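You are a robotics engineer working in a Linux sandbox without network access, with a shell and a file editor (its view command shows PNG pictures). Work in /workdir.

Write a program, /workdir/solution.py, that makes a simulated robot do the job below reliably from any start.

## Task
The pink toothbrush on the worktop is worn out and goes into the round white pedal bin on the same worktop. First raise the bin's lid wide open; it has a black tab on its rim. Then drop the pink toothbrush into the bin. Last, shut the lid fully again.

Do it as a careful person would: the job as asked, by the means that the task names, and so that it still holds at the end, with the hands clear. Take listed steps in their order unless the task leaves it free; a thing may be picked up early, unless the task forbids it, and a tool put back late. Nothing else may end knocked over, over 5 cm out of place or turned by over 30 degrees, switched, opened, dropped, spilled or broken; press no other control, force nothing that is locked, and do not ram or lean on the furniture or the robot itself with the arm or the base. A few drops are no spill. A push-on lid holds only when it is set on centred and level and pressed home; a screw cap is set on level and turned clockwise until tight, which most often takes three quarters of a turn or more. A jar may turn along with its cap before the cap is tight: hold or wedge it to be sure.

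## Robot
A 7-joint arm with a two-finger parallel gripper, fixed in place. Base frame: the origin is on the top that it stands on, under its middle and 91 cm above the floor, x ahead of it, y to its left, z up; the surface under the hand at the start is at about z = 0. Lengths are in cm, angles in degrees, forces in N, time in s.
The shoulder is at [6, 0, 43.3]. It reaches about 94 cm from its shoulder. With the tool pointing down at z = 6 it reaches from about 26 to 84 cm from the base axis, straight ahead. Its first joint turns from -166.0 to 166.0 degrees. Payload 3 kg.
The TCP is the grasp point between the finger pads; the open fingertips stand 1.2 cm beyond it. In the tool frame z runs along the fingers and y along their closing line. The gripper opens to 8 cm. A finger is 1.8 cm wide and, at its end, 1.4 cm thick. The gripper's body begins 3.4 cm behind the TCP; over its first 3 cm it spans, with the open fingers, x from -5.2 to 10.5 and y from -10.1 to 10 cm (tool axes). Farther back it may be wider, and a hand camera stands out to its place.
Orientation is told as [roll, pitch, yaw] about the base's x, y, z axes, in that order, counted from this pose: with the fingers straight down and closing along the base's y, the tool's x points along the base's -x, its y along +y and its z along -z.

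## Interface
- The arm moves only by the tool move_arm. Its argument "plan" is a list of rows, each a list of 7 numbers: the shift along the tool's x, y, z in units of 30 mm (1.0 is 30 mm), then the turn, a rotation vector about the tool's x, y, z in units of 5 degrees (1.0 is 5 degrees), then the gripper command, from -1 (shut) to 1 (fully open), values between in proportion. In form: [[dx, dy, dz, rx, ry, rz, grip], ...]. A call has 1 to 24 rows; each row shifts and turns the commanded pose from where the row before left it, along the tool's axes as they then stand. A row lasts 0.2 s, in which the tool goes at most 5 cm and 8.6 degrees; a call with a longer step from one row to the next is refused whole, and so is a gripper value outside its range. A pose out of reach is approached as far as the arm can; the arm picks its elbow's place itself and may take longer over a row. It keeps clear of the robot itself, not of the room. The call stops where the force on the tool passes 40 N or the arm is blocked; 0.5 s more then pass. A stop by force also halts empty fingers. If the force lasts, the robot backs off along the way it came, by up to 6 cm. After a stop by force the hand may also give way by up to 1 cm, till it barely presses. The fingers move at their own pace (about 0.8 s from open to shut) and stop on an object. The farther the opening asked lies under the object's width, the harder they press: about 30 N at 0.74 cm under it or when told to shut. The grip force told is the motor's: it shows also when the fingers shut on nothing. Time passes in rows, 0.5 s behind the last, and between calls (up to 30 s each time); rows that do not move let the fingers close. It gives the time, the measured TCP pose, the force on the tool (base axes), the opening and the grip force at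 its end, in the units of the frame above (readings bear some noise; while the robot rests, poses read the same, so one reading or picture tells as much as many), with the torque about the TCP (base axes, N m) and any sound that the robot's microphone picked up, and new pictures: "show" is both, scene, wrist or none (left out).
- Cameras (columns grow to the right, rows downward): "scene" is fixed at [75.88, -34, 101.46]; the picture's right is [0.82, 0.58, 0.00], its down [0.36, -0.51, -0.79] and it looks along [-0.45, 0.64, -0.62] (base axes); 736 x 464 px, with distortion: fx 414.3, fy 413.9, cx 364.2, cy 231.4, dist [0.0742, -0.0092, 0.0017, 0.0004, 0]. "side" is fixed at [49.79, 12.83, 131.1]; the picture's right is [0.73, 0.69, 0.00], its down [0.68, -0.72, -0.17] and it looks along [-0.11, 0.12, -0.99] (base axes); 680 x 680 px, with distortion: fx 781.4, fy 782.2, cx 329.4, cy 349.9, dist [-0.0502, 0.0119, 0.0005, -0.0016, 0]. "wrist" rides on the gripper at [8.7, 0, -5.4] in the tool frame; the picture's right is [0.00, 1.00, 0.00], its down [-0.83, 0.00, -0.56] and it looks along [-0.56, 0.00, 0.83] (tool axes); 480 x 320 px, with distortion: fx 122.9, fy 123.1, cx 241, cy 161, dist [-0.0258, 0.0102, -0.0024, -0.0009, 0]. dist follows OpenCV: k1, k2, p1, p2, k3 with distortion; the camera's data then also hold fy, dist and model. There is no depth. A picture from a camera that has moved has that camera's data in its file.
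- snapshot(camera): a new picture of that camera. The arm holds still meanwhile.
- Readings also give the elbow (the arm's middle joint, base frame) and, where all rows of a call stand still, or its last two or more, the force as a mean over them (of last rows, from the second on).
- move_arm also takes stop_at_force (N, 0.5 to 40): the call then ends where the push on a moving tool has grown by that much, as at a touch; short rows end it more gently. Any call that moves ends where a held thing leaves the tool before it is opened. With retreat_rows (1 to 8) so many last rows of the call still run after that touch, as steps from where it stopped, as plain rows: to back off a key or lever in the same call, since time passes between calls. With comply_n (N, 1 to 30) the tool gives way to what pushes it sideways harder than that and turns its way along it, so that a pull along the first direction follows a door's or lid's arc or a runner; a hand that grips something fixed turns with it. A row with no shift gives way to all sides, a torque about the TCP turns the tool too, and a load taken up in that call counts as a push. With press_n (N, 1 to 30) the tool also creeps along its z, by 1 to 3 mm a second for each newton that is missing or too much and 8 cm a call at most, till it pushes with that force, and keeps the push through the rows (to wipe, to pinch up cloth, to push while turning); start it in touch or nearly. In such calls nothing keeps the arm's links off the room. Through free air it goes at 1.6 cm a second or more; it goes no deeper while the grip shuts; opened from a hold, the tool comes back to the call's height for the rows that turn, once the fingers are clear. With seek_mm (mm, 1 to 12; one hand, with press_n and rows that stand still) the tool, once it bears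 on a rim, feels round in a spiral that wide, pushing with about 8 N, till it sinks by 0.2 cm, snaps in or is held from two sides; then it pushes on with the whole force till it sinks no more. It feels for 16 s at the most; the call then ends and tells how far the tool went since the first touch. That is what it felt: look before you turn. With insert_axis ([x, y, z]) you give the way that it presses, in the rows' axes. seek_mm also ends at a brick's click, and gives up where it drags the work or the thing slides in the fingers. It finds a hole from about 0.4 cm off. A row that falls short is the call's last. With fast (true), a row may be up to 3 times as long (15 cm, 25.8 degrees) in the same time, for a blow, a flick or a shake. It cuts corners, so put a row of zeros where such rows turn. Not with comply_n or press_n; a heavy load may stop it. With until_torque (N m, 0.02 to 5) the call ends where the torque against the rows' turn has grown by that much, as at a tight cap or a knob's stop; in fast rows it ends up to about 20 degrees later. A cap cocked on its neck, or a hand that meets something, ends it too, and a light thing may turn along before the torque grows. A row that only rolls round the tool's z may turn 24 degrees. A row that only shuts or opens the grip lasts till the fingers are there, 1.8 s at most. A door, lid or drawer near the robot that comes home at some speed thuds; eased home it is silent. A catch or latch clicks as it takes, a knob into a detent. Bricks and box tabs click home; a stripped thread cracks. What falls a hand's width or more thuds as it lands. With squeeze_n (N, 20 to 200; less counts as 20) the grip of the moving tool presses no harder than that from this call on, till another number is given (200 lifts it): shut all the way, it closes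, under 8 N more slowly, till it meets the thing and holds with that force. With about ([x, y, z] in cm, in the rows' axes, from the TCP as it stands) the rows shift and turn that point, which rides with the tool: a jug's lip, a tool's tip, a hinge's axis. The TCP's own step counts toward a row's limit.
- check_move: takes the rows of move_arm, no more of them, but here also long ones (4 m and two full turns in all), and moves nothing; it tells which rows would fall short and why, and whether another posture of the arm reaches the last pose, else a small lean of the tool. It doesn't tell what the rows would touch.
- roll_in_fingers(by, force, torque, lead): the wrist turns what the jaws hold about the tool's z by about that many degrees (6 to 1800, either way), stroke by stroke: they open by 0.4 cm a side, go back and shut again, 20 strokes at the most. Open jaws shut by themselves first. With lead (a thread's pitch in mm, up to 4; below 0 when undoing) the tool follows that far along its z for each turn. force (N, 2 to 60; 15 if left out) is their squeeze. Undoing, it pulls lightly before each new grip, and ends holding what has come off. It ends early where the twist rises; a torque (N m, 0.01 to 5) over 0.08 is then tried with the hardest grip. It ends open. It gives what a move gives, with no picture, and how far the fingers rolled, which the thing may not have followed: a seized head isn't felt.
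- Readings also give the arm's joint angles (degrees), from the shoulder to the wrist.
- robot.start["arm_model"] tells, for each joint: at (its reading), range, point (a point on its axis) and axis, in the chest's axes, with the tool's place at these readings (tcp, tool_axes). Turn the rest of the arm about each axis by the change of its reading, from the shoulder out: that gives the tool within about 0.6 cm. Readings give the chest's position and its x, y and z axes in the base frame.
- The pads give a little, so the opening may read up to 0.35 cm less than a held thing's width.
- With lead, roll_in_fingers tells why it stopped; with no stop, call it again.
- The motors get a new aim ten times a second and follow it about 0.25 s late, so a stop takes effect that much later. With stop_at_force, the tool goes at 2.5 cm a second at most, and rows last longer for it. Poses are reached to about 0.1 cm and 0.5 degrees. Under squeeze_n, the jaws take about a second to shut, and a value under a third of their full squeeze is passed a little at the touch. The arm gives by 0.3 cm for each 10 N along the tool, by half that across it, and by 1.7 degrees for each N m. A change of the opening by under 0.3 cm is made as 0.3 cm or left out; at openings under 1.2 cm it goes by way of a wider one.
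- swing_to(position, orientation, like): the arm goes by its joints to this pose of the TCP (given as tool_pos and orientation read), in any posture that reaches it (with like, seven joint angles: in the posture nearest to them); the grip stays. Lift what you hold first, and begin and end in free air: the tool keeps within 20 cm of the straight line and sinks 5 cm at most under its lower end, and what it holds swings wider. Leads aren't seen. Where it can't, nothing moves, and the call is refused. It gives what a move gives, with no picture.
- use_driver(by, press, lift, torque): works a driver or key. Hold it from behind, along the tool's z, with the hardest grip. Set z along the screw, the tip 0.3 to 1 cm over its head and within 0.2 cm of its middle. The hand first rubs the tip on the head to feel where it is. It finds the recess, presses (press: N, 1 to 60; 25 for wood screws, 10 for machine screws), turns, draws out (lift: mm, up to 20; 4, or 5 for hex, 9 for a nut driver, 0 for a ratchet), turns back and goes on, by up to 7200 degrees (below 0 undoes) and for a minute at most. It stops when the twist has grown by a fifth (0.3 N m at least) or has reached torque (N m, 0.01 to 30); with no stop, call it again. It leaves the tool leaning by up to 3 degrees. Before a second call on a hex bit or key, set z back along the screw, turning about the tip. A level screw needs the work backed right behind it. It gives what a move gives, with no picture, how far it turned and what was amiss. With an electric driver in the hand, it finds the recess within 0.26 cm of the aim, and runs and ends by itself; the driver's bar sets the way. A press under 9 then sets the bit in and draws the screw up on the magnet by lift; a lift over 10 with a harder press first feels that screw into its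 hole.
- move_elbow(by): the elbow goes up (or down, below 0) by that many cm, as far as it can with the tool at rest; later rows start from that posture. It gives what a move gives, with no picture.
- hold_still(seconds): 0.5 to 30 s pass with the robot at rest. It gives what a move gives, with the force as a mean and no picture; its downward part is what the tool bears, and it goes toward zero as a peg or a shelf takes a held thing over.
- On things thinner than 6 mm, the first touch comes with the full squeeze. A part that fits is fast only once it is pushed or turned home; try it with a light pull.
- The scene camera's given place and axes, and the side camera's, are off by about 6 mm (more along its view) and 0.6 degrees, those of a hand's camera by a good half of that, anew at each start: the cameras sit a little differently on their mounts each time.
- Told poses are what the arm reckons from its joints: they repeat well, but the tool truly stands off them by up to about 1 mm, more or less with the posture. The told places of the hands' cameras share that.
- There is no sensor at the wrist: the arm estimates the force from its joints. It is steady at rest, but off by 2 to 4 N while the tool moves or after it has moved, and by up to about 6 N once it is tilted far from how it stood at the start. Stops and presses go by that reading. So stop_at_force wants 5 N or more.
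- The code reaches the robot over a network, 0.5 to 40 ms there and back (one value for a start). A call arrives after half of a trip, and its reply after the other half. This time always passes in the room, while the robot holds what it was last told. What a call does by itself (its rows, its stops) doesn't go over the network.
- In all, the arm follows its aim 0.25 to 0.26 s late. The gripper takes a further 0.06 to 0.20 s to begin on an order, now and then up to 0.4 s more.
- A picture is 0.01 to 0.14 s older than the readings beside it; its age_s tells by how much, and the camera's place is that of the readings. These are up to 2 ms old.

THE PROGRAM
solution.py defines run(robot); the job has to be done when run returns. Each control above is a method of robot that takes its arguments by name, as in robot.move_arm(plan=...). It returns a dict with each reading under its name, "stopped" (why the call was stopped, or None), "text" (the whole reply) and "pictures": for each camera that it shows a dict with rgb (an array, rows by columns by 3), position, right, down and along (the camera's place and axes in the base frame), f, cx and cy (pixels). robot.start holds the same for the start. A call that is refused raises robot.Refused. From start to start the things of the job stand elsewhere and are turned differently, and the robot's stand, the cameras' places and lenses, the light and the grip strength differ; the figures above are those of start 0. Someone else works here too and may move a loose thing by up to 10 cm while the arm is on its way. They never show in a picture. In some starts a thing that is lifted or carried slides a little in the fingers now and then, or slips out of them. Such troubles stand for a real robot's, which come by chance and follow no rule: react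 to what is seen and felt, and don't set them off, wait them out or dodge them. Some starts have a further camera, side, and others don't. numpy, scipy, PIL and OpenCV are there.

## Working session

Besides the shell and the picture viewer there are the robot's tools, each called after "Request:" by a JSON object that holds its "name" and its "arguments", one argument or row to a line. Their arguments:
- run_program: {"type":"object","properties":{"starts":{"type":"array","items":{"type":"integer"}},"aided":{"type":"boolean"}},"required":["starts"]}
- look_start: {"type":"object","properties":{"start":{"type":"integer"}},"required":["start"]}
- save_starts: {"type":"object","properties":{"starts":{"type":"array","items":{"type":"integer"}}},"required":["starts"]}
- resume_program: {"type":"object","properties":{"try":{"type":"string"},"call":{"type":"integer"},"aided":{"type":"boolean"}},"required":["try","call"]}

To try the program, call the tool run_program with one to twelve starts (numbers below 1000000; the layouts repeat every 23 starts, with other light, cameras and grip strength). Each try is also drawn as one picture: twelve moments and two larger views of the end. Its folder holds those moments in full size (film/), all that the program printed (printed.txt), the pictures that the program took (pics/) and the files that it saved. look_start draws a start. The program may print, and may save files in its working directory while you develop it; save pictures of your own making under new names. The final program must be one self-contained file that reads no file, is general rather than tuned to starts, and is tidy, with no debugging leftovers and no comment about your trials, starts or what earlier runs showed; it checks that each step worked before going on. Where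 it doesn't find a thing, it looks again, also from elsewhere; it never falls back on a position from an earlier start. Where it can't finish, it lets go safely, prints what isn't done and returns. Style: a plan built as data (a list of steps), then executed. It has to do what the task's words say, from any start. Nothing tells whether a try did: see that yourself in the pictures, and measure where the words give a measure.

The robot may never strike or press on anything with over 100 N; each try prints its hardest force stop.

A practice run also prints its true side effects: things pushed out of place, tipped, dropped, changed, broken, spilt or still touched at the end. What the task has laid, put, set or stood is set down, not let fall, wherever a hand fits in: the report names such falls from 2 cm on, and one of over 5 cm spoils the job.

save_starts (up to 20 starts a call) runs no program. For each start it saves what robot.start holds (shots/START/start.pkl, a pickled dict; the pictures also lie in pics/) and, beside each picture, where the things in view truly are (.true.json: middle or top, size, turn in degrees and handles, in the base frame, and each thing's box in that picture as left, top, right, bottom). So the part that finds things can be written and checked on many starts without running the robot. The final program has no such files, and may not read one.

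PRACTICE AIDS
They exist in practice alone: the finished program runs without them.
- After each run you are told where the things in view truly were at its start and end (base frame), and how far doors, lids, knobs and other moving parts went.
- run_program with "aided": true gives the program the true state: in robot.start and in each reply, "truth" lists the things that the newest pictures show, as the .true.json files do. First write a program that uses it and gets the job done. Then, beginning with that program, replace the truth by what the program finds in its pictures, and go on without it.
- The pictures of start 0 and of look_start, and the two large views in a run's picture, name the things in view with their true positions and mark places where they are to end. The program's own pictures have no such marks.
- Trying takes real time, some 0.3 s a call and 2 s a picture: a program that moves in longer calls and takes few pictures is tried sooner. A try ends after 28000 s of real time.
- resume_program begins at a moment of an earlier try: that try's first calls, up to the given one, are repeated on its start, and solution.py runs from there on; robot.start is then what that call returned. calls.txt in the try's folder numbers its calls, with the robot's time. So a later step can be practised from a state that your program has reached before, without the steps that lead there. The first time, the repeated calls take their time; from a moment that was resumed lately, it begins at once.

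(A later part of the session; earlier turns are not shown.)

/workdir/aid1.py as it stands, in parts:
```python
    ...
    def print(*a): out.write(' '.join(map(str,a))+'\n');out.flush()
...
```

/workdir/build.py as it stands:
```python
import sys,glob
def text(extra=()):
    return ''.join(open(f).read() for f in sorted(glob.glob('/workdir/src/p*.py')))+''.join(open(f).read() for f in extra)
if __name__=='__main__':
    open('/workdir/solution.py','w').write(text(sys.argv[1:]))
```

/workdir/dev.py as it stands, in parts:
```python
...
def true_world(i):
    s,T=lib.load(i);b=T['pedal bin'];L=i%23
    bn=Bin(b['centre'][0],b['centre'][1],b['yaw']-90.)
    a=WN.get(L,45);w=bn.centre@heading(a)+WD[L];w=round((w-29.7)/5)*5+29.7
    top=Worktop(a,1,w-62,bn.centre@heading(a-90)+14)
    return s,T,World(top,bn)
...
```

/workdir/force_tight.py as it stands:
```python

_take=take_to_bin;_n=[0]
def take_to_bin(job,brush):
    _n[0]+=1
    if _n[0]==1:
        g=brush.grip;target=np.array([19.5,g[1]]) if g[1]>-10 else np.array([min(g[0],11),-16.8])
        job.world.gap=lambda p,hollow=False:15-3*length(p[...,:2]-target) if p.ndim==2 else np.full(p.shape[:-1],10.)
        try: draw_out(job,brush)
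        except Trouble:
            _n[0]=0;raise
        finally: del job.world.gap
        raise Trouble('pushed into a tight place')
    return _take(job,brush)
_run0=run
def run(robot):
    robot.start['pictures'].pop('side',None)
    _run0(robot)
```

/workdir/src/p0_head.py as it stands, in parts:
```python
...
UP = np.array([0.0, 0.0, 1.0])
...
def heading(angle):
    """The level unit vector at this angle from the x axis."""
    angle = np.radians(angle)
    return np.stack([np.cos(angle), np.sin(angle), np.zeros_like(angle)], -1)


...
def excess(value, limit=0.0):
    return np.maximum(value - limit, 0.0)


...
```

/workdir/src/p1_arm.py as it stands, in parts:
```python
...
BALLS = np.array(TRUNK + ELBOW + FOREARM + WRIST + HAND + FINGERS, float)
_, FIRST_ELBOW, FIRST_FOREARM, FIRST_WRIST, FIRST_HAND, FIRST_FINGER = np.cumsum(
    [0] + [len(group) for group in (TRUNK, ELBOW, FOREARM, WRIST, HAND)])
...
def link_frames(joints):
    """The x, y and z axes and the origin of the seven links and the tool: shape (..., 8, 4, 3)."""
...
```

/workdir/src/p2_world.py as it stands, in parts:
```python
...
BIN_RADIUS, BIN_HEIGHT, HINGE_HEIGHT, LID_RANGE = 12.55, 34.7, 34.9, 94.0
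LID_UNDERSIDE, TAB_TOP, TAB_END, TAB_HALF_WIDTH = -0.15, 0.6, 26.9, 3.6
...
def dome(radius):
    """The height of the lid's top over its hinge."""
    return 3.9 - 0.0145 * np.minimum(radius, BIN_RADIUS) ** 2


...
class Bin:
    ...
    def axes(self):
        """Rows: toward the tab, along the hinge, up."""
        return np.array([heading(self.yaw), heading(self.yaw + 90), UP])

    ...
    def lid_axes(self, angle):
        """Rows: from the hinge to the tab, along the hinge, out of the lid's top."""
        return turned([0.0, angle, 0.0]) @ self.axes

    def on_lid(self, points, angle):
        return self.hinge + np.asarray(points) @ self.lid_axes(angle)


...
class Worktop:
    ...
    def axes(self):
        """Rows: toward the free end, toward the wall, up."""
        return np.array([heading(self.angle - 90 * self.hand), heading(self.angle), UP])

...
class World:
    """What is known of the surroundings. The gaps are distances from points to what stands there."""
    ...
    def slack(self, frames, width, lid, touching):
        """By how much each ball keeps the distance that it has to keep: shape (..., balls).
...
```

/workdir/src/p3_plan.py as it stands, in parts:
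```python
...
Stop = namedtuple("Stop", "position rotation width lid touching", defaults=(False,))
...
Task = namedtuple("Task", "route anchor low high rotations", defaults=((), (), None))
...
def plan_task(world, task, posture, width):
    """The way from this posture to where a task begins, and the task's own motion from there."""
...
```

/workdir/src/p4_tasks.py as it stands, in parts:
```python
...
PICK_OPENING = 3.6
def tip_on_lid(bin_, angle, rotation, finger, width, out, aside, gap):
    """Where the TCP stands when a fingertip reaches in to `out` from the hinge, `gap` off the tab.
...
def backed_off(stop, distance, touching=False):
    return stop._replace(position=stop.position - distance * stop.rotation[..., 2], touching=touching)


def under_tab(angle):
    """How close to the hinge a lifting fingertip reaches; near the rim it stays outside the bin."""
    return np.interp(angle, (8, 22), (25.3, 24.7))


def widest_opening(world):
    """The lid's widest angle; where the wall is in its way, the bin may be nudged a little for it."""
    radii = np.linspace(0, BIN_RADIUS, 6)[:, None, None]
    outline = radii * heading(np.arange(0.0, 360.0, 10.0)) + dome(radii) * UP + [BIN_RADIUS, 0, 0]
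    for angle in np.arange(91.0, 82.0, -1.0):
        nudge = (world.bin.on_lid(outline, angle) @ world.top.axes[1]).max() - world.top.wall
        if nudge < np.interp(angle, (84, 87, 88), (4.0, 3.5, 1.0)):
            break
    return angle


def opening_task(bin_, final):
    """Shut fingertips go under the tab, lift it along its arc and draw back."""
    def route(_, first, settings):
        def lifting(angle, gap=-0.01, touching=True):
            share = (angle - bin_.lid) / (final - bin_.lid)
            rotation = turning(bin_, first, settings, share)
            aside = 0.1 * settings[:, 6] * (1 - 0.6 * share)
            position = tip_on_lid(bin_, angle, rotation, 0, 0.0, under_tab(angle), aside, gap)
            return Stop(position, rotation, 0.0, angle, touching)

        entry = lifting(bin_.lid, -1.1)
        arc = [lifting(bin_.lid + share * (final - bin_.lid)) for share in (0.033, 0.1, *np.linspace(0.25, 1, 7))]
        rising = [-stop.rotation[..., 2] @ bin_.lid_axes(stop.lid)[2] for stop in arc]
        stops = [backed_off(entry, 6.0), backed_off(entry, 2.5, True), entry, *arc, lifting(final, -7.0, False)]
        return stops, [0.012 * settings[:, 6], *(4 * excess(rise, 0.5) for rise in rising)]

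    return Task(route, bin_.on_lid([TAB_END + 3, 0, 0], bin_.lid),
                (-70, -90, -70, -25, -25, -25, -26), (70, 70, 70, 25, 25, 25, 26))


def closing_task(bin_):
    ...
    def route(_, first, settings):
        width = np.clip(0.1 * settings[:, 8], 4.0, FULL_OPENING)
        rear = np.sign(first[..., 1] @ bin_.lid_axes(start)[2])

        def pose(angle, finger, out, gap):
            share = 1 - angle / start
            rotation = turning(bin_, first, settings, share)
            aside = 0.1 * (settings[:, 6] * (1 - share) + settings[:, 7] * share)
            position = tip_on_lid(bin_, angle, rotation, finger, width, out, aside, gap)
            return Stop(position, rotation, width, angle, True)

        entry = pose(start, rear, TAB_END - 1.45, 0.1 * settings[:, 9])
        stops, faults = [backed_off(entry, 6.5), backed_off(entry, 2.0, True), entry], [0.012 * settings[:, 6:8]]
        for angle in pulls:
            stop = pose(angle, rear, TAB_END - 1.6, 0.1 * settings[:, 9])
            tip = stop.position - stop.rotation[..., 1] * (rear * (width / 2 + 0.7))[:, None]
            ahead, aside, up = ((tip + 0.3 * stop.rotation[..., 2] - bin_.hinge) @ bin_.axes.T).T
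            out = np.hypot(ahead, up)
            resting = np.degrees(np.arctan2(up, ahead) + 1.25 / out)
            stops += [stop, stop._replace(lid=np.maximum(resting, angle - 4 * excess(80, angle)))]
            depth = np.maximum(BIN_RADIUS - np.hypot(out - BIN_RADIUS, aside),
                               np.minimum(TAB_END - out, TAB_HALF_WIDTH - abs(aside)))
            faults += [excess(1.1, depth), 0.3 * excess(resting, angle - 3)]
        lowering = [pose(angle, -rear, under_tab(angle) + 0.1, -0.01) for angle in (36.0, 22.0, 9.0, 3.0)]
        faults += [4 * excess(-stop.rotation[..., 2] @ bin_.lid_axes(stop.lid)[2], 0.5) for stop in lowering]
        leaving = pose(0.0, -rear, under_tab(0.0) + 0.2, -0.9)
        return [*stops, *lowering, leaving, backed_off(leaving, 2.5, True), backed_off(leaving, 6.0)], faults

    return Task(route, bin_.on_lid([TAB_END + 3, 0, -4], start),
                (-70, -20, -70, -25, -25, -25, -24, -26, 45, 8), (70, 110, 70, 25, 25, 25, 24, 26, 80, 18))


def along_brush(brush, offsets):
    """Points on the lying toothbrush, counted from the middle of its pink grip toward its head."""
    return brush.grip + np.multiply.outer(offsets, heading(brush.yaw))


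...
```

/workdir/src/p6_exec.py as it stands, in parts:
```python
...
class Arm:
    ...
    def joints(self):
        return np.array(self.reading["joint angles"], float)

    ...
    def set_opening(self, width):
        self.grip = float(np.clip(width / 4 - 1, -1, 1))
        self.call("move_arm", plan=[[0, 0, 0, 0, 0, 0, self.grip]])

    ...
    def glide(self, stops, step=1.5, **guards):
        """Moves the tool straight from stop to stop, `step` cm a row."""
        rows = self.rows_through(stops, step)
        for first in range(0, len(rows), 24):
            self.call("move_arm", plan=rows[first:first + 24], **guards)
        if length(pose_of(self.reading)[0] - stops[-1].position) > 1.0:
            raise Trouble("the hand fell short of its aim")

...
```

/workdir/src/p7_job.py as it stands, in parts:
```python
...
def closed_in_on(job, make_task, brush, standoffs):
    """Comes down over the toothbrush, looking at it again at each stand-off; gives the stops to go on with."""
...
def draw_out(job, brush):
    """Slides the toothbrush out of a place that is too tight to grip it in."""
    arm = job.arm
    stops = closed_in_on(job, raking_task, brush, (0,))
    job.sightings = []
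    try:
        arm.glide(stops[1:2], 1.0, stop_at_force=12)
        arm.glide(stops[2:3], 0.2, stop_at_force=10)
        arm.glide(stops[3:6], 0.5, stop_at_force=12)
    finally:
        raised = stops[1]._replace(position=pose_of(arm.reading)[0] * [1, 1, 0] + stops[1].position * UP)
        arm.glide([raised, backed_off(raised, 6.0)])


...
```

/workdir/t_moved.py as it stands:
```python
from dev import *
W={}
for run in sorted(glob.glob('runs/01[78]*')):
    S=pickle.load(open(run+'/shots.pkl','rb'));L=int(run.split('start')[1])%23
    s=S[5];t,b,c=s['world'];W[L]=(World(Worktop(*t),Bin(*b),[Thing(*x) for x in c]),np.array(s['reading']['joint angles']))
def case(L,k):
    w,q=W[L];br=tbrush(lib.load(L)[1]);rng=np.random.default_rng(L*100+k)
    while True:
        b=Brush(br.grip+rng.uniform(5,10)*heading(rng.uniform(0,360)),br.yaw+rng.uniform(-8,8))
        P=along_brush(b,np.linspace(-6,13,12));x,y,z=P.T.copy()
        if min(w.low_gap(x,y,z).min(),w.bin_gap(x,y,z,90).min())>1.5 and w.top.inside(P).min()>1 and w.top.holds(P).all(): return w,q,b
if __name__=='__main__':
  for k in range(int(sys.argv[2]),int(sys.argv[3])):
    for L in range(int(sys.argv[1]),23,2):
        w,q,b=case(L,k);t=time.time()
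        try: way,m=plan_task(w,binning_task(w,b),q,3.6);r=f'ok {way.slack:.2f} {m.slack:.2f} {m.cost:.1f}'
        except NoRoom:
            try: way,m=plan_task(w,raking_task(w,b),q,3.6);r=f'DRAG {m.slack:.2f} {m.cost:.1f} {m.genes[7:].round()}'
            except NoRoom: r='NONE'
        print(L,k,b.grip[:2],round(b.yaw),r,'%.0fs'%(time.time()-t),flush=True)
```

```bash
cd /workdir && for r in 018_start114 018_start124 018_start118 018_start123 017_start109 017_start112 017_start113 017_start104; do echo $r $(grep -E "final" runs/$r/out.txt) $(grep -E "^ *[0-9]+ top" runs/$r/out.txt | tail -1); grep -E "track|closing" runs/$r/out.txt | cut -c1-60 | awk '{$1="";printf "%s |",$0}' | sed -e 's/like [0-9.]* [0-9]//g' -e 's/track//g'; echo; done
python - <<'E'
from dev import *
radii = np.linspace(0, BIN_RADIUS, 6)[:, None, None]
outline = radii * heading(np.arange(0.0, 360.0, 10.0)) + dome(radii) * UP + [BIN_RADIUS, 0, 0]
for L in range(23):
    s,T,w=true_world(L)
    n=[(w.bin.on_lid(outline, a) @ w.top.axes[1]).max() - w.top.wall for a in (84,86,87,88,91,94)]
    if n[-1]>-2: print(L,np.array(n))
E
```

```text
018_start114 85 final 87.0 84 top 142 [ 0.2 1. -12.2 65. ]
  1 (35.1 -51.7 199.1 0.0)  |  4 (32.9 -51.4 193.2 90.2)  |  10 (32.8 -51.4 193.2 90.1)  |  11 (32.8 -51.4 193.2 90.1)  | plan closing way 1.00 slack 0.71 cost 0.79 [-73. -9. |  12 (32.8 -51.3 193.3 90.2)  |  15 (32.9 -51.4 192.5 0.0)  |
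018_start124 37 final 87.0 36 top 195 [ 45.2 1. -17.8 65.2]
  1 (58.6 -16.7 208.8 0.0)  |  4 (57.5 -18.0 212.7 89.2)  |  10 (57.8 -18.0 212.8 89.0)  |  17 (57.7 -18.0 212.7 89.6)  |  18 (57.6 -17.9 213.7 92.4)  | plan closing way 1.00 slack -0.12 cost 2.19 [ -45. 5 |  19 (57.6 -18.0 212.0 89.2)  |  22 (58.0 -18.5 213.5 0.0)  |
018_start118 30 final 87.0 30 top 189 [ 45. 1. -22.2 65.2]
  1 (53.2 -19.3 206.0 0.0)  |  4 (52.5 -20.0 208.7 87.5)  |  10 (52.7 -19.8 209.0 86.3)  |  11 (52.7 -19.9 209.0 86.6)  | plan closing way 1.00 slack 0.74 cost 0.80 [-139. 12. |  12 (52.7 -19.8 209.1 87.9)  |  15 (52.5 -20.1 208.5 0.0)  |
018_start123 48 final 86.0 47 top 112 [ 0. 1. -12. 65.]
  1 (36.9 -47.4 244.7 0.0)  |  4 (33.6 -47.1 248.3 86.8)  |  10 (33.4 -47.0 247.5 87.1)  |  11 (33.8 -47.0 248.2 86.7)  | plan closing way 1.00 slack 0.92 cost 0.47 [-80. 2. |  12 (33.8 -46.9 249.2 86.2)  |  15 (34.0 -47.2 249.4 0.2)  |
017_start109 110 final 90.0 108 top 201 [ 45.5 1. -32.5 64.9]
  1 (42.4 -22.2 230.5 0.0)  |  4 (41.6 -22.8 228.3 90.5)  |  10 (41.6 -22.8 228.4 91.4)  |  11 (41.6 -22.8 228.4 91.4)  | plan closing way 1.00 slack -0.16 cost 2.54 [ 16. -59. |  12 (41.6 -22.8 228.8 90.5)  |  15 (41.5 -22.9 227.8 0.0)  |
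017_start112 113 final 91.0 111 top 163 [ -0.2 1. -12.2 64.8]
  1 (29.7 -47.8 156.9 0.0)  |  4 (29.2 -48.0 156.3 89.9)  |  10 (29.6 -48.4 157.3 91.4)  |  16 (29.7 -48.0 156.2 91.5)  |  17 (29.7 -47.9 156.5 91.0)  | plan closing way 0.98 slack 0.91 cost 0.64 [ -0. 46. |  18 (29.7 -47.9 157.5 90.1)  |  21 (29.1 -48.8 158.3 0.6)  |
017_start113 74 final 91.0 73 top 210 [ 89.8 1. -27. 59.8]
  1 (48.9 17.2 282.2 0.0)  |  4 (48.7 17.1 282.4 89.8)  |  10 (48.8 17.1 282.7 90.2)  |  11 (48.8 17.1 281.6 91.5)  | plan closing way 1.00 slack 0.71 cost 0.79 [ -6. -29. |  12 (48.8 17.1 283.4 90.3)  |  15 (48.4 17.2 280.5 0.1)  |
017_start104 76 final 88.0 75 top 257 [ 45. 1. -17.2 64.9]
  1 (47.4 -8.3 167.3 0.0)  |  4 (47.4 -8.2 167.5 87.1)  |  10 (47.6 -8.4 168.1 87.9)  |  11 (47.6 -8.3 167.6 87.5)  | plan closing way 1.00 slack 0.64 cost 1.27 [-87. -26. |  12 (47.3 -8.6 168.9 87.0)  |  15 (47.4 -8.2 167.9 0.2)  |
3 [0.7 1.  1.2 1.3 2.  2.7]
4 [-3.2 -2.8 -2.7 -2.5 -1.8 -1.1]
6 [-2.  -2.  -2.  -2.  -2.  -1.9]
8 [3.9 4.1 4.2 4.3 4.6 4.8]
9 [1.1 1.4 1.6 1.8 2.4 3.1]
12 [0.6 0.9 1.  1.1 1.4 1.8]
16 [-3.2 -2.8 -2.6 -2.4 -1.8 -1.1]
17 [-0.   0.3  0.5  0.7  1.3  2. ]
19 [-0.3  0.   0.2  0.3  0.8  1.2]
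20 [-3.2 -2.9 -2.7 -2.6 -2.  -1.3]
21 [-2.  -1.6 -1.5 -1.3 -0.6  0.1]
22 [1.9 2.2 2.4 2.6 3.2 3.9]
```

```bash
cd /workdir && python - <<'E'
p='src/p4_tasks.py';s=open(p).read()
a=s.index("def widest_opening");b=s.index("def opening_task")
s=s[:a]+'''def widest_opening(world):
    """The angle to raise the lid to: a little less where it meets the wall, so that the bin is hardly nudged."""
    radii = np.linspace(0, BIN_RADIUS, 6)[:, None, None]
    outline = radii * heading(np.arange(0.0, 360.0, 10.0)) + dome(radii) * UP + [BIN_RADIUS, 0, 0]
    overlap = (world.bin.on_lid(outline, 88.0) @ world.top.axes[1]).max() - world.top.wall
    return float(np.interp(overlap, (-0.2, 0.4, 1.2, 2.5, 4.3), (91, 88, 87.5, 85.5, 85)))


'''+s[b:]
s=s.replace('''def under_tab(angle):''','''def coming_from_above(bin_, entry):
    """The stops by which a fingertip passes over the end of the upright tab and sinks behind it."""
    above = entry._replace(position=entry.position + 2.0 * bin_.lid_axes(bin_.lid)[0], touching=False)
    return [backed_off(above, 5.0), above, entry]


def under_tab(angle):''')
s=s.replace("stops, faults = [backed_off(entry, 6.5), backed_off(entry, 2.0, True), entry], [0.012","stops, faults = coming_from_above(bin_, entry), [0.012")
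s=s.replace('''def along_brush(''','''def easing_task(bin_):
    """Shut fingertips hook behind the tab and draw the lid a little off the wall, to make room for closing it."""
    def route(_, rotation, settings):
        def hooked(angle):
            position = tip_on_lid(bin_, angle, rotation, 0, 0.0, TAB_END - 1.4, 0.1 * settings[:, 0], 0.05)
            return Stop(position, rotation, 0.0, angle, True)

        drawn = hooked(bin_.lid - 8)
        stops = [*coming_from_above(bin_, hooked(bin_.lid)), drawn]
        stops += coming_from_above(bin_, drawn._replace(position=drawn.position + UP))[1::-1]
        return stops, [0.012 * settings, rotation[..., 2] + UP]

    return Task(route, bin_.on_lid([TAB_END + 5, 0, -3], bin_.lid), (-24,), (24,))


def along_brush(''')
open(p,'w').write(s)
p='src/p7_job.py';s=open(p).read()
s=s.replace("""    arm = job.arm
    stops = closed_in_on(job, raking_task""","""    arm = job.arm
    arm.set_opening(PICK_OPENING)
    stops = closed_in_on(job, raking_task""").replace("arm.glide(stops[3:6], 0.5, stop_at_force=12)","arm.glide(stops[3:6], 0.5, stop_at_force=25)")
open(p,'w').write(s)
E
cat > t_close.py <<'E'
from t_moved import *
for L in map(int,sys.argv[1:]):
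    w,q=W[L];out=f'{L}:'
    for lid in (w.bin.lid if L not in(3,8,9,12,17,19,22) else 88.5,94.,84.):
        radii = np.linspace(0, BIN_RADIUS, 6)[:, None, None]
        outline = radii * heading(np.arange(0.0, 360.0, 10.0)) + dome(radii) * UP + [BIN_RADIUS, 0, 0]
        b=w.bin;ov=max((b.on_lid(outline,max(lid,88.5) if lid!=84 else 94)@w.top.axes[1]).max()-w.top.wall,0)
        if L not in(3,8,9,12,17,19,22) and lid in(94.,84.): continue
        c=b.centre-ov*w.top.axes[1];w2=World(w.top,Bin(c[0],c[1],b.yaw,lid),w.clutter)
        for name,task,wd in [('close',closing_task,3.6)]+[('ease',easing_task,0)]*(lid==94):
            t=time.time()
            try: way,m=plan_task(w2,task(w2.bin),q,wd);out+=f' {name}{lid:.0f} {m.slack:.2f}/{m.cost:.1f}'
            except NoRoom: out+=f' {name}{lid:.0f} NONE'
    print(out,flush=True)
E
(python t_close.py 17 3 8 12 0 2 4 6 10 14 16 18 > /tmp/a.txt & python t_close.py 9 22 19 1 5 7 11 13 15 20 21 > /tmp/b.txt; wait); cat /tmp/a.txt /tmp/b.txt; grep -h "plan closing" runs/01[78]*/out.txt | awk '{print $7"/"$9}' | tr '\n' ' '
```

```text
17: close88 0.45/1.5 close94 NONE ease94 -0.25/4.3 close84 0.72/0.6
3: close88 0.71/0.9 close94 0.70/1.2 ease94 0.51/0.9 close84 0.92/0.5
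8: close88 0.94/0.5 close94 0.95/0.5 ease94 0.83/0.2 close84 0.95/0.5
12: close88 0.69/0.8 close94 0.69/0.9 ease94 0.79/0.2 close84 0.69/0.8
0: close90 0.91/0.7
2: close90 0.69/1.0
4: close91 0.50/1.2
6: close89 0.00/5.8
10: close90 0.47/1.5
14: close90 0.39/2.6
16: close90 0.72/0.9
18: close91 0.89/0.7
9: close88 0.71/1.1 close94 0.29/1.6 ease94 0.47/1.3 close84 0.88/0.6
22: close88 0.71/0.7 close94 0.36/1.5 ease94 0.30/1.3 close84 0.81/0.5
19: close88 0.69/0.9 close94 0.69/0.8 ease94 0.73/0.2 close84 0.69/0.7
1: close90 0.85/0.8
5: close90 0.69/0.7
7: close90 0.96/0.4
11: close90 0.69/0.9
13: close91 0.47/2.4
15: close91 0.69/0.9
20: close90 0.91/0.7
21: close90 0.71/0.7
0.67/0.97 0.64/1.27 0.30/2.40 0.43/2.47 0.69/0.89 0.76/0.89 -0.16/2.54 0.89/0.75 0.69/0.77 0.91/0.64 0.71/0.79 0.45/1.44 0.71/0.79 0.91/0.74 0.79/0.75 0.69/0.94 0.74/0.80 0.75/0.93 0.69/0.70 -0.12/5.95 0.92/0.47 -0.12/2.19 0.48/1.37 
```

```bash
cd /workdir && cat > t_close2.py <<'E'
from t_moved import *
L=17;w,q=W[L]
for lid in map(float,sys.argv[1:]):
    radii = np.linspace(0, BIN_RADIUS, 6)[:, None, None];out=''
    outline = radii * heading(np.arange(0.0, 360.0, 10.0)) + dome(radii) * UP + [BIN_RADIUS, 0, 0]
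    b=w.bin;ov=(b.on_lid(outline,lid)@w.top.axes[1]).max()-w.top.wall
    c=b.centre-ov*w.top.axes[1];w2=World(w.top,Bin(c[0],c[1],b.yaw,lid),w.clutter)
    for name,task,wd in [('close',closing_task,3.6),('ease',easing_task,0)]:
        try:
            way,m=plan_task(w2,task(w2.bin),q,wd);out+=f' {name}{lid:.0f} {m.slack:.2f}/{m.cost:.1f}'
            sl=w2.slack(link_frames(m.joints[2]),m.stops[2].width,lid,True);out+=f' {BALLS[FIRST_ELBOW+sl.argmin()]} z {w2.bin.lid_axes(lid)@m.stops[2].rotation[:,2]}'
        except NoRoom: out+=f' {name}{lid:.0f} NONE'
    print(out,flush=True)
E
(python t_close2.py 90 92 94 > /tmp/a.txt & python t_close2.py 91 93 > /tmp/b.txt; wait); cat /tmp/a.txt /tmp/b.txt
```

```text
 close90 0.17/1.9 [7.  0.  0.7 0.3 0.9] z [-0.5  0.2  0.8] ease90 0.46/1.3 [ 7.   0.  -0.7  0.3  0.9] z [-0.7  0.1  0.7]
 close92 -0.08/3.5 [7.  0.  0.7 0.3 0.9] z [-0.3  0.4  0.9] ease92 0.20/1.8 [ 7.   0.  -0.7  0.3  0.9] z [-0.6  0.1  0.8]
 close94 NONE ease94 -0.24/5.0 [ 7.   0.  -0.7  0.3  0.9] z [-0.4 -0.2  0.9]
 close91 0.00/2.2 [7.  0.  0.7 0.3 0.9] z [-0.4  0.2  0.9] ease91 0.43/1.5 [ 7.   0.  -0.7  0.3  0.9] z [-0.7  0.1  0.7]
 close93 -0.22/4.6 [7.  0.  0.7 0.3 0.9] z [-0.3  0.3  0.9] ease93 -0.06/2.2 [ 7.   0.  -0.7  0.3  0.9] z [-0.6  0.1  0.8]
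```

```bash
cd /workdir && python - <<'E'
p='src/p4_tasks.py';s=open(p).read()
a=s.index("def easing_task");b=s.index("def along_brush")
s=s[:a]+s[b:]
a=s.index("def coming_from_above");b=s.index("def under_tab")
s=s[:a]+s[b:]
s=s.replace("""        stops, faults = coming_from_above(bin_, entry), [0.012 * settings[:, 6:8]]
""","""        above = entry._replace(position=entry.position + 2.0 * bin_.lid_axes(start)[0], touching=False)
        stops = [backed_off(above, 5.0), above, entry]
        faults = [0.012 * settings[:, 6:8], 0.1 * excess(9, settings[:, 9])]
""").replace("-24, -26, 45, 8)","-24, -26, 45, 1)")
open(p,'w').write(s)
E
sed -i "s/,('ease',easing_task,0)\]:/]:/" t_close2.py; (python t_close2.py 88 90 92 94 > /tmp/a.txt & python t_close2.py 89 91 93 > /tmp/b.txt; wait); cat /tmp/a.txt /tmp/b.txt; sed -n '/^def closing_task/,/^def along/p' src/p4_tasks.py | head -30
```

```text
 close88 0.26/1.6 [7.  0.  0.7 0.3 0.9] z [-0.6  0.2  0.8]
 close90 0.31/1.8 [7.  0.  0.7 0.3 0.9] z [-0.5  0.2  0.8]
 close92 0.10/1.2 [ 7.   0.   9.  -4.6  1.4] z [-0.7  0.1  0.7]
 close94 0.10/1.3 [7.  0.  0.7 0.3 0.9] z [-0.5 -0.1  0.8]
 close89 0.32/1.7 [7.  0.  0.7 0.3 0.9] z [-0.5  0.2  0.8]
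 close91 0.10/1.2 [ 7.   0.   9.  -4.6  1.4] z [-0.7  0.1  0.7]
 close93 0.10/1.2 [ 7.   0.   9.  -4.6  1.4] z [-0.6 -0.1  0.8]
def closing_task(bin_):
    """The open fingers straddle the tab: the rear one tips the lid, the front one lets it down."""
    start = bin_.lid
    pulls = np.linspace(start, min(start, 58.0), 4)[1:]

    def route(_, first, settings):
        width = np.clip(0.1 * settings[:, 8], 4.0, FULL_OPENING)
        rear = np.sign(first[..., 1] @ bin_.lid_axes(start)[2])

        def pose(angle, finger, out, gap):
            share = 1 - angle / start
            rotation = turning(bin_, first, settings, share)
            aside = 0.1 * (settings[:, 6] * (1 - share) + settings[:, 7] * share)
            position = tip_on_lid(bin_, angle, rotation, finger, width, out, aside, gap)
            return Stop(position, rotation, width, angle, True)

        entry = pose(start, rear, TAB_END - 1.45, 0.1 * settings[:, 9])
        above = entry._replace(position=entry.position + 2.0 * bin_.lid_axes(start)[0], touching=False)
        stops = [backed_off(above, 5.0), above, entry]
        faults = [0.012 * settings[:, 6:8], 0.1 * excess(9, settings[:, 9])]
        for angle in pulls:
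            stop = pose(angle, rear, TAB_END - 1.6, 0.1 * settings[:, 9])
            tip = stop.position - stop.rotation[..., 1] * (rear * (width / 2 + 0.7))[:, None]
            ahead, aside, up = ((tip + 0.3 * stop.rotation[..., 2] - bin_.hinge) @ bin_.axes.T).T
            out = np.hypot(ahead, up)
            resting = np.degrees(np.arctan2(up, ahead) + 1.25 / out)
            stops += [stop, stop._replace(lid=np.maximum(resting, angle - 4 * excess(80, angle)))]
            depth = np.maximum(BIN_RADIUS - np.hypot(out - BIN_RADIUS, aside),
                               np.minimum(TAB_END - out, TAB_HALF_WIDTH - abs(aside)))
            faults += [excess(1.1, depth), 0.3 * excess(resting, angle - 3)]
```

```bash
cd /workdir && python - <<'E'
p='src/p4_tasks.py';s=open(p).read()
s=s.replace("""        faults = [0.012 * settings[:, 6:8], 0.1 * excess(9, settings[:, 9])]
""","""        faults = [0.012 * settings[:, 6:8], 0.06 * excess(9, settings[:, 9]),
                  0.3 * excess(8 - 10 * excess(lean), settings[:, 9])]
""").replace("""        rear = np.sign(first[..., 1] @ bin_.lid_axes(start)[2])
""","""        _, facing, lean = (bin_.lid_axes(start)[2] @ first).T
        rear = np.sign(facing)
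""")
open(p,'w').write(s)
E
(python t_close2.py 88 90 92 94 > /tmp/a.txt & python t_close2.py 89 91 93 > /tmp/b.txt; wait); cat /tmp/a.txt /tmp/b.txt
sed -i 's/^        except Trouble:$/        except NoRoom:/' force_tight.py; python - <<'E'
s=open('/workdir/force_tight.py').read()
s=s.replace("""        except NoRoom:
            _n[0]=0;raise
""","")
open('/workdir/force_tight.py','w').write(s)
E
python build.py force_tight.py dbg.py
```

```text
 close88 0.46/0.8 [ 7.   0.   5.3 -5.5  2.2] z [-0.6  0.1  0.8]
 close90 0.51/1.5 [7.  0.  0.7 0.3 0.9] z [-0.5  0.2  0.8]
 close92 0.46/0.7 [ 7.   0.   9.  -4.6  1.4] z [-0.6 -0.   0.8]
 close94 0.46/0.8 [7.  0.  0.7 0.3 0.9] z [-0.5 -0.1  0.8]
 close89 0.46/0.9 [ 7.   0.   9.  -4.6  1.4] z [-0.6 -0.1  0.8]
 close91 0.46/0.7 [ 7.   0.   9.  -4.6  1.4] z [-0.6  0.1  0.8]
 close93 0.46/0.7 [ 7.   0.   9.  -4.6  1.4] z [-0.6  0.1  0.8]
```

Request:
{"name": "run_program", "arguments": {
  "starts": [137,132,135,147,131,140]
}}

```text
start 137: the program ran to its end; ended at 185 s after 108 calls; force stops 0; side effects: none; picture: runs/021_start137/film.png
truly, at the start (base frame, cm): pedal bin lid middle [35.1, -51.7, 36.3], turned to -0.0 degrees (shut 0.0, open 94.0); toothbrush middle [12.1, -21.8, 0.8], turned -169.0 degrees; pedal bin middle [35.2, -51.7, 17.3], turned -71.0 degrees
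truly, at the end (base frame, cm): pedal bin lid middle [33.3, -51.5, 36.3], turned to -0.0 degrees (shut 0.0, open 94.0); toothbrush middle [32.7, -52.0, 3.2], turned -172.0 degrees; pedal bin middle [33.4, -51.5, 17.3], turned -76.0 degrees
truly, parts that move: pedal bin lid turns from 0 (shut) to 94 (open) degrees: -0 at the start, -0 to 88.2 on the way, -0 at the end; pedal turns from 0 (shut) to 6 (open) degrees: -0 at the start, -0 to -0 on the way, -0 at the end; soap dispenser pump slides from 0 (shut) to 13 (open) mm: -0 at the start, -0 to -0 on the way, -0 at the end; second sink unit drawer slides from 0 (shut) to 475 (open) mm: 0 at the start, 0 to 0 on the way, 0 at the end; third sink unit drawer slides from 0 (shut) to 475 (open) mm: 0 at the start, 0 to 0 on the way, 0 at the end
drop the toothbrush into the bin: pushed into a tight place
Done: the toothbrush is in the bin and the lid is shut.

start 132: the program ran to its end; ended at 440 s after 233 calls; force stops 1, the hardest at 40 N; side effects: none; picture: runs/021_start132/film.png
truly, at the start (base frame, cm): pedal bin lid middle [42.4, -22.4, 36.3], turned to -0.0 degrees (shut 0.0, open 94.0); toothbrush middle [4.2, -24.5, 0.8], turned -176.0 degrees; pedal bin middle [42.5, -22.3, 17.3], turned -40.0 degrees
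truly, at the end (base frame, cm): pedal bin lid middle [50.9, -12.4, 47.5], turned to 88.6 degrees (shut 0.0, open 94.0); toothbrush middle [42.0, -23.0, 3.2], turned 162.0 degrees; pedal bin middle [41.9, -22.6, 17.3], turned -41.0 degrees
truly, parts that move: pedal bin lid turns from 0 (shut) to 94 (open) degrees: -0 at the start, -0 to 88.6 on the way, 88.6 at the end; pedal turns from 0 (shut) to 6 (open) degrees: -0 at the start, -0 to -0 on the way, -0 at the end; top sink unit drawer slides from 0 (shut) to 475 (open) mm: 0 at the start, 0 to 0 on the way, 0 at the end; soap dispenser pump slides from 0 (shut) to 13 (open) mm: -0 at the start, -0 to -0 on the way, -0 at the end; second sink unit drawer slides from 0 (shut) to 475 (open) mm: 0 at the start, 0 to 0 on the way, 0 at the end; third sink unit drawer slides from 0 (shut) to 475 (open) mm: 0 at the start, 0 to 0 on the way, 0 at the end
drop the toothbrush into the bin: a move was stopped (stopped in row 13: the force on the tool passed its limit at 40 N (the readings are from after the stop); the commanded pose is now the measured one)
drop the toothbrush into the bin: there is no room for the hand
shut the lid: the lid is not fully shut
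shut the lid: the lid is not fully shut
shut the lid: the lid is not fully shut
shut the lid: the lid is not fully shut
shut the lid: the lid is not fully shut
Not done: shut the lid; take the hand clear

start 135: the program ran to its end; ended at 231 s after 130 calls; force stops 0; side effects: none; picture: runs/021_start135/film.png
truly, at the start (base frame, cm): pedal bin lid middle [29.4, -48.0, 36.3], turned to -0.0 degrees (shut 0.0, open 94.0); toothbrush middle [7.2, -22.1, 0.8], turned 10.0 degrees; pedal bin middle [29.5, -48.0, 17.3], turned -114.0 degrees
truly, at the end (base frame, cm): pedal bin lid middle [29.4, -48.0, 36.3], turned to -0.0 degrees (shut 0.0, open 94.0); toothbrush middle [29.8, -48.1, 3.2], turned 44.0 degrees; pedal bin middle [29.5, -48.1, 17.3], turned -114.0 degrees
truly, parts that move: pedal bin lid turns from 0 (shut) to 94 (open) degrees: -0 at the start, -0 to 90.6 on the way, -0 at the end; pedal turns from 0 (shut) to 6 (open) degrees: -0 at the start, -0 to -0 on the way, -0 at the end; soap dispenser pump slides from 0 (shut) to 13 (open) mm: -0 at the start, -0 to -0 on the way, -0 at the end; top sink unit drawer slides from 0 (shut) to 475 (open) mm: 0 at the start, 0 to 0 on the way, 0 at the end; second sink unit drawer slides from 0 (shut) to 475 (open) mm: 0 at the start, 0 to 0 on the way, 0 at the end; third sink unit drawer slides from 0 (shut) to 475 (open) mm: 0 at the start, 0 to 0 on the way, 0 at the end
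drop the toothbrush into the bin: pushed into a tight place
drop the toothbrush into the bin: there is no room for the hand
Done: the toothbrush is in the bin and the lid is shut.

start 147: the program ran to its end; ended at 194 s after 114 calls; force stops 0; side effects: none; picture: runs/021_start147/film.png
truly, at the start (base frame, cm): pedal bin lid middle [58.5, -16.7, 36.3], turned to -0.0 degrees (shut 0.0, open 94.0); toothbrush middle [20.9, -35.7, 0.8], turned -82.0 degrees; pedal bin middle [58.6, -16.6, 17.3], turned -61.0 degrees
truly, at the end (base frame, cm): pedal bin lid middle [57.5, -18.0, 36.3], turned to -0.0 degrees (shut 0.0, open 94.0); toothbrush middle [57.8, -17.7, 3.2], turned -31.0 degrees; pedal bin middle [57.6, -18.0, 17.3], turned -58.0 degrees
truly, parts that move: pedal bin lid turns from 0 (shut) to 94 (open) degrees: -0 at the start, -0 to 89.6 on the way, -0 at the end; pedal turns from 0 (shut) to 6 (open) degrees: -0 at the start, -0 to -0 on the way, -0 at the end; top sink unit drawer slides from 0 (shut) to 475 (open) mm: 0 at the start, 0 to 0 on the way, 0 at the end; soap dispenser pump slides from 0 (shut) to 13 (open) mm: -0 at the start, -0 to -0 on the way, -0 at the end; second sink unit drawer slides from 0 (shut) to 475 (open) mm: 0 at the start, 0 to 0 on the way, 0 at the end
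drop the toothbrush into the bin: there is no room for the hand
Done: the toothbrush is in the bin and the lid is shut.

start 131: the program ran to its end; ended at 198 s after 107 calls; force stops 1, the hardest at 40 N; side effects: none; picture: runs/021_start131/film.png
truly, at the start (base frame, cm): pedal bin lid middle [41.3, -25.6, 36.3], turned to -0.0 degrees (shut 0.0, open 94.0); toothbrush middle [-0.8, -22.6, 0.8], turned 156.0 degrees; pedal bin middle [41.4, -25.5, 17.3], turned -44.0 degrees
truly, at the end (base frame, cm): pedal bin lid middle [41.3, -25.6, 36.3], turned to -0.0 degrees (shut 0.0, open 94.0); toothbrush middle [41.5, -25.4, 3.2], turned 131.0 degrees; pedal bin middle [41.4, -25.5, 17.3], turned -44.0 degrees
truly, parts that move: pedal bin lid turns from 0 (shut) to 94 (open) degrees: -0 at the start, -0 to 90 on the way, -0 at the end; pedal turns from 0 (shut) to 6 (open) degrees: -0 at the start, -0 to -0 on the way, -0 at the end; soap dispenser pump slides from 0 (shut) to 13 (open) mm: -0 at the start, -0 to -0 on the way, -0 at the end; top sink unit drawer slides from 0 (shut) to 475 (open) mm: 0 at the start, 0 to 0 on the way, 0 at the end
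drop the toothbrush into the bin: a move was stopped (stopped in row 10: the force on the tool passed its limit at 40 N (the readings are from after the stop); the commanded pose is now the measured one)
Done: the toothbrush is in the bin and the lid is shut.

start 140: the program ran to its end; ended at 244 s after 141 calls; force stops 1, the hardest at 40 N; side effects: none; picture: runs/021_start140/film.png
truly, at the start (base frame, cm): pedal bin lid middle [33.7, -48.8, 36.3], turned to -0.0 degrees (shut 0.0, open 94.0); toothbrush middle [11.6, -19.1, 0.8], turned 168.0 degrees; pedal bin middle [33.6, -48.9, 17.3], turned 135.0 degrees
truly, at the end (base frame, cm): pedal bin lid middle [33.7, -48.8, 36.3], turned to -0.0 degrees (shut 0.0, open 94.0); toothbrush middle [34.9, -50.0, 3.2], turned 163.0 degrees; pedal bin middle [33.6, -48.9, 17.3], turned 135.0 degrees
truly, parts that move: pedal bin lid turns from 0 (shut) to 94 (open) degrees: -0 at the start, -0 to 90.6 on the way, -0 at the end; soap dispenser pump slides from 0 (shut) to 13 (open) mm: -0 at the start, -0 to -0 on the way, -0 at the end; pedal turns from 0 (shut) to 6 (open) degrees: -0 at the start, -0 to -0 on the way, -0 at the end; top sink unit drawer slides from 0 (shut) to 475 (open) mm: 0 at the start, 0 to 0 on the way, 0 at the end
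drop the toothbrush into the bin: a move was stopped (stopped in row 11: the force on the tool passed its limit at 40 N (the readings are from after the stop); the commanded pose is now the measured one)
drop the toothbrush into the bin: a move was stopped (stopped in row 5: the held thing left the tool; the commanded pose is now the measured one)
Done: the toothbrush is in the bin and the lid is shut.
```

```bash
cd /workdir; ls; ls runs | tail -20; cat runs/021_start132/out.txt | tail -60
```

```text
aid1.py
aid2.py
audit.py
base.py
build.py
calls.py
dbg.py
dev.py
e1.py
e2.py
e3.py
e4.py
e5.py
force_drag.py
force_tight.py
ikfit.py
k.py
kin0.py
lib.py
m2.py
m3.py
m4.py
m5.py
m6.py
m7.py
mkbins.py
mkviews.py
mont.py
ov.py
pics
runs
shots
shotsview.py
show.py
showlog.py
solution.py
src
start0
t_bin.py
t_bin2.py
t_brush.py
t_cam.py
t_cam2.py
t_carry.py
t_close.py
t_close2.py
t_clut.py
t_dims.py
t_dims2.py
t_hops.py
t_hops2.py
t_hops3.py
t_hops4.py
t_moved.py
t_pick.py
t_plan.py
t_rake.py
t_seq.py
t_seq2.py
t_top.py
tab.py
wt0.py
wt1.py
018_start122
018_start123
018_start124
018_start148
019_start122
019_start126
019_start129
019_start138
020_start129
020_start132
020_start134
020_start135
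020_start137
020_start138
021_start131
021_start132
021_start135
021_start137
021_start140
021_start147
 119   sight 10 (array([  7.8, -21.4]), '180 pink 0.35 head 0.135 d 17')
 119   refit slack 0.39 cost 0.64
 125 PRINT drop the toothbrush into the bin: there is no room for the hand
 132 track 12 (41.9 -22.5 228.6 88.5) like -0.48 1
 134   sight 13 None
 135   sight 14 (array([  6.7, -25.1]), '173 pink 0.33 head 0.191 d 17')
 135      #66 [] [1.0, 0.0, 0.2] w 3.6 [3.12, -27.37, 8.64] t 129.2
 149 plan binning way 0.63 slack 0.59 cost 0.85 [  13.  -44. -118.  162.  -95.   53.    4.] [ 11.  15. -14.  14. -29. -30. -10. -20. -12.  -4.  -4.  36.   1.  -7. -23.]
 170   sight 15 (array([  6.5, -25. ]), '173 pink 0.33 head 0.159 d 17')
 171   refit slack 0.59 cost 0.84
 172   sight 16 (array([  6.7, -25.1]), '173 pink 0.35 head 0.196 d 12')
 173   refit slack 0.59 cost 0.91
 176      #87 [] [-0.1, 0.0, 0.1] w 1.34 [5.58, -24.92, 1.55] t 180.5
 187 track 17 (42.0 -22.5 229.8 88.2) like 0.78 2
 189      #93 ['heard: thud'] [0.8, -1.7, 1.1] w 3.56 [43.28, -23.68, 41.46] t 194.8
 191 plan looking way 1.00 slack 0.97 cost 0.02 [ 12.  -6. -46. 107.  -1.  92. -12.] []
 198 track 18 (41.9 -22.4 229.7 88.6) like 0.86 3
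 198 inbin True
 200 plan closing way 0.82 slack 0.46 cost 0.82 [-37. -19. -11. 117.  50.  99.  22.] [ -9.  21. -32.   0.  19.  -8.   6.   2.  45.  -0.]
 208 track 19 (41.9 -22.5 228.5 89.0) like 0.77 3
 209   refit slack 0.30 cost 0.93
 209      #112 [] [0.9, 0.9, 0.9] w 4.45 [44.7, -19.06, 64.88] t 226.1
 221 track 21 (42.2 -22.5 229.1 88.2) like 0.90 1
 221 PRINT shut the lid: the lid is not fully shut
 222 plan looking way 1.00 slack 0.99 cost 0.02 [-49. -24. -23. 122.  -5.  96. -12.] []
 229 track 22 (42.2 -22.4 228.6 88.4) like 0.87 2
 232 plan closing way 1.00 slack 0.46 cost 0.88 [-63. -36.  10. 135.  66.  86. -45.] [-13.  44.  -1.   6. -22.   9. -24.  -6.  52.  -0.]
 241 track 23 (42.2 -22.4 229.6 88.2) like 0.53 3
 241   refit slack 0.46 cost 0.83
 242      #141 [] [0.8, 1.1, 1.3] w 5.05 [43.46, -18.07, 64.08] t 278.2
 253 track 25 (41.7 -22.5 229.1 88.7) like 0.74 1
 253 PRINT shut the lid: the lid is not fully shut
 254 plan looking way 1.00 slack 0.99 cost 0.03 [-67.   9. -30. 115.   1.  95. -62.] []
 260 track 26 (41.8 -22.5 229.0 88.4) like 0.74 2
 262 plan closing way 1.00 slack 0.46 cost 0.78 [-40. -28.  -6. 126.  51.  83. -43.] [-22.  41. -14.   7. -15.   6. -10.  -3.  45.  -0.]
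 270 track 27 (41.7 -22.5 228.2 89.1) like 0.85 3
 271   refit slack 0.00 cost 1.04
 271      #166 [] [2.4, 0.5, 0.6] w 4.45 [45.08, -19.46, 65.07] t 320.7
 282 track 29 (41.9 -22.5 230.3 88.2) like 0.58 1
 282 PRINT shut the lid: the lid is not fully shut
 283 plan looking way 1.00 slack 0.93 cost 0.05 [-65. -43.  20. 135.  13. 102. -19.] []
 289 track 30 (42.2 -22.5 229.8 87.5) like 0.71 2
 291 plan closing way 1.00 slack 0.46 cost 0.82 [-74. -22.  19. 118.  61. 101. -60.] [-26.  36. -19.   5.  15.   8.  -7.  -2.  45.  -0.]
 296 track 31 (41.9 -22.4 229.8 88.2) like 0.71 3
 296   refit slack 0.46 cost 0.82
 297      #191 [] [0.4, 0.4, 0.0] w 4.45 [45.92, -20.4, 64.64] t 365.9
 305 track 33 (41.8 -22.5 229.3 88.8) like 0.71 1
 305 PRINT shut the lid: the lid is not fully shut
 305 plan looking way 1.00 slack 0.99 cost 0.03 [-56.   6.  -5.  90.  -3.  98. -80.] []
 309 track 34 (41.7 -22.6 229.4 88.9) like 0.81 2
 311 plan closing way 1.00 slack 0.46 cost 0.80 [-47. -31.  -0. 129.  55.  81. -42.] [-29.  27. -14.   5. -11.   4.  -5.  -1.  45.  -0.]
 315 track 35 (41.7 -22.4 228.4 88.5) like 0.84 3
 315   refit slack 0.46 cost 0.73
 315      #216 [] [1.4, 0.7, 1.1] w 4.45 [44.71, -19.01, 65.09] t 410.3
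 322 track 37 (42.1 -22.3 229.8 87.4) like 0.71 1
 322 PRINT shut the lid: the lid is not fully shut
 323      #225 [] [1.2, 1.6, 0.7] w 4.45 [27.94, -36.33, 37.17] t 430.4
 323 plan looking way 1.00 slack 0.99 cost 0.02 [-57. -28.  -9. 127.  -7.  93. -37.] []
 325 PRINT Not done: shut the lid; take the hand clear
 325 clock 440.1
```

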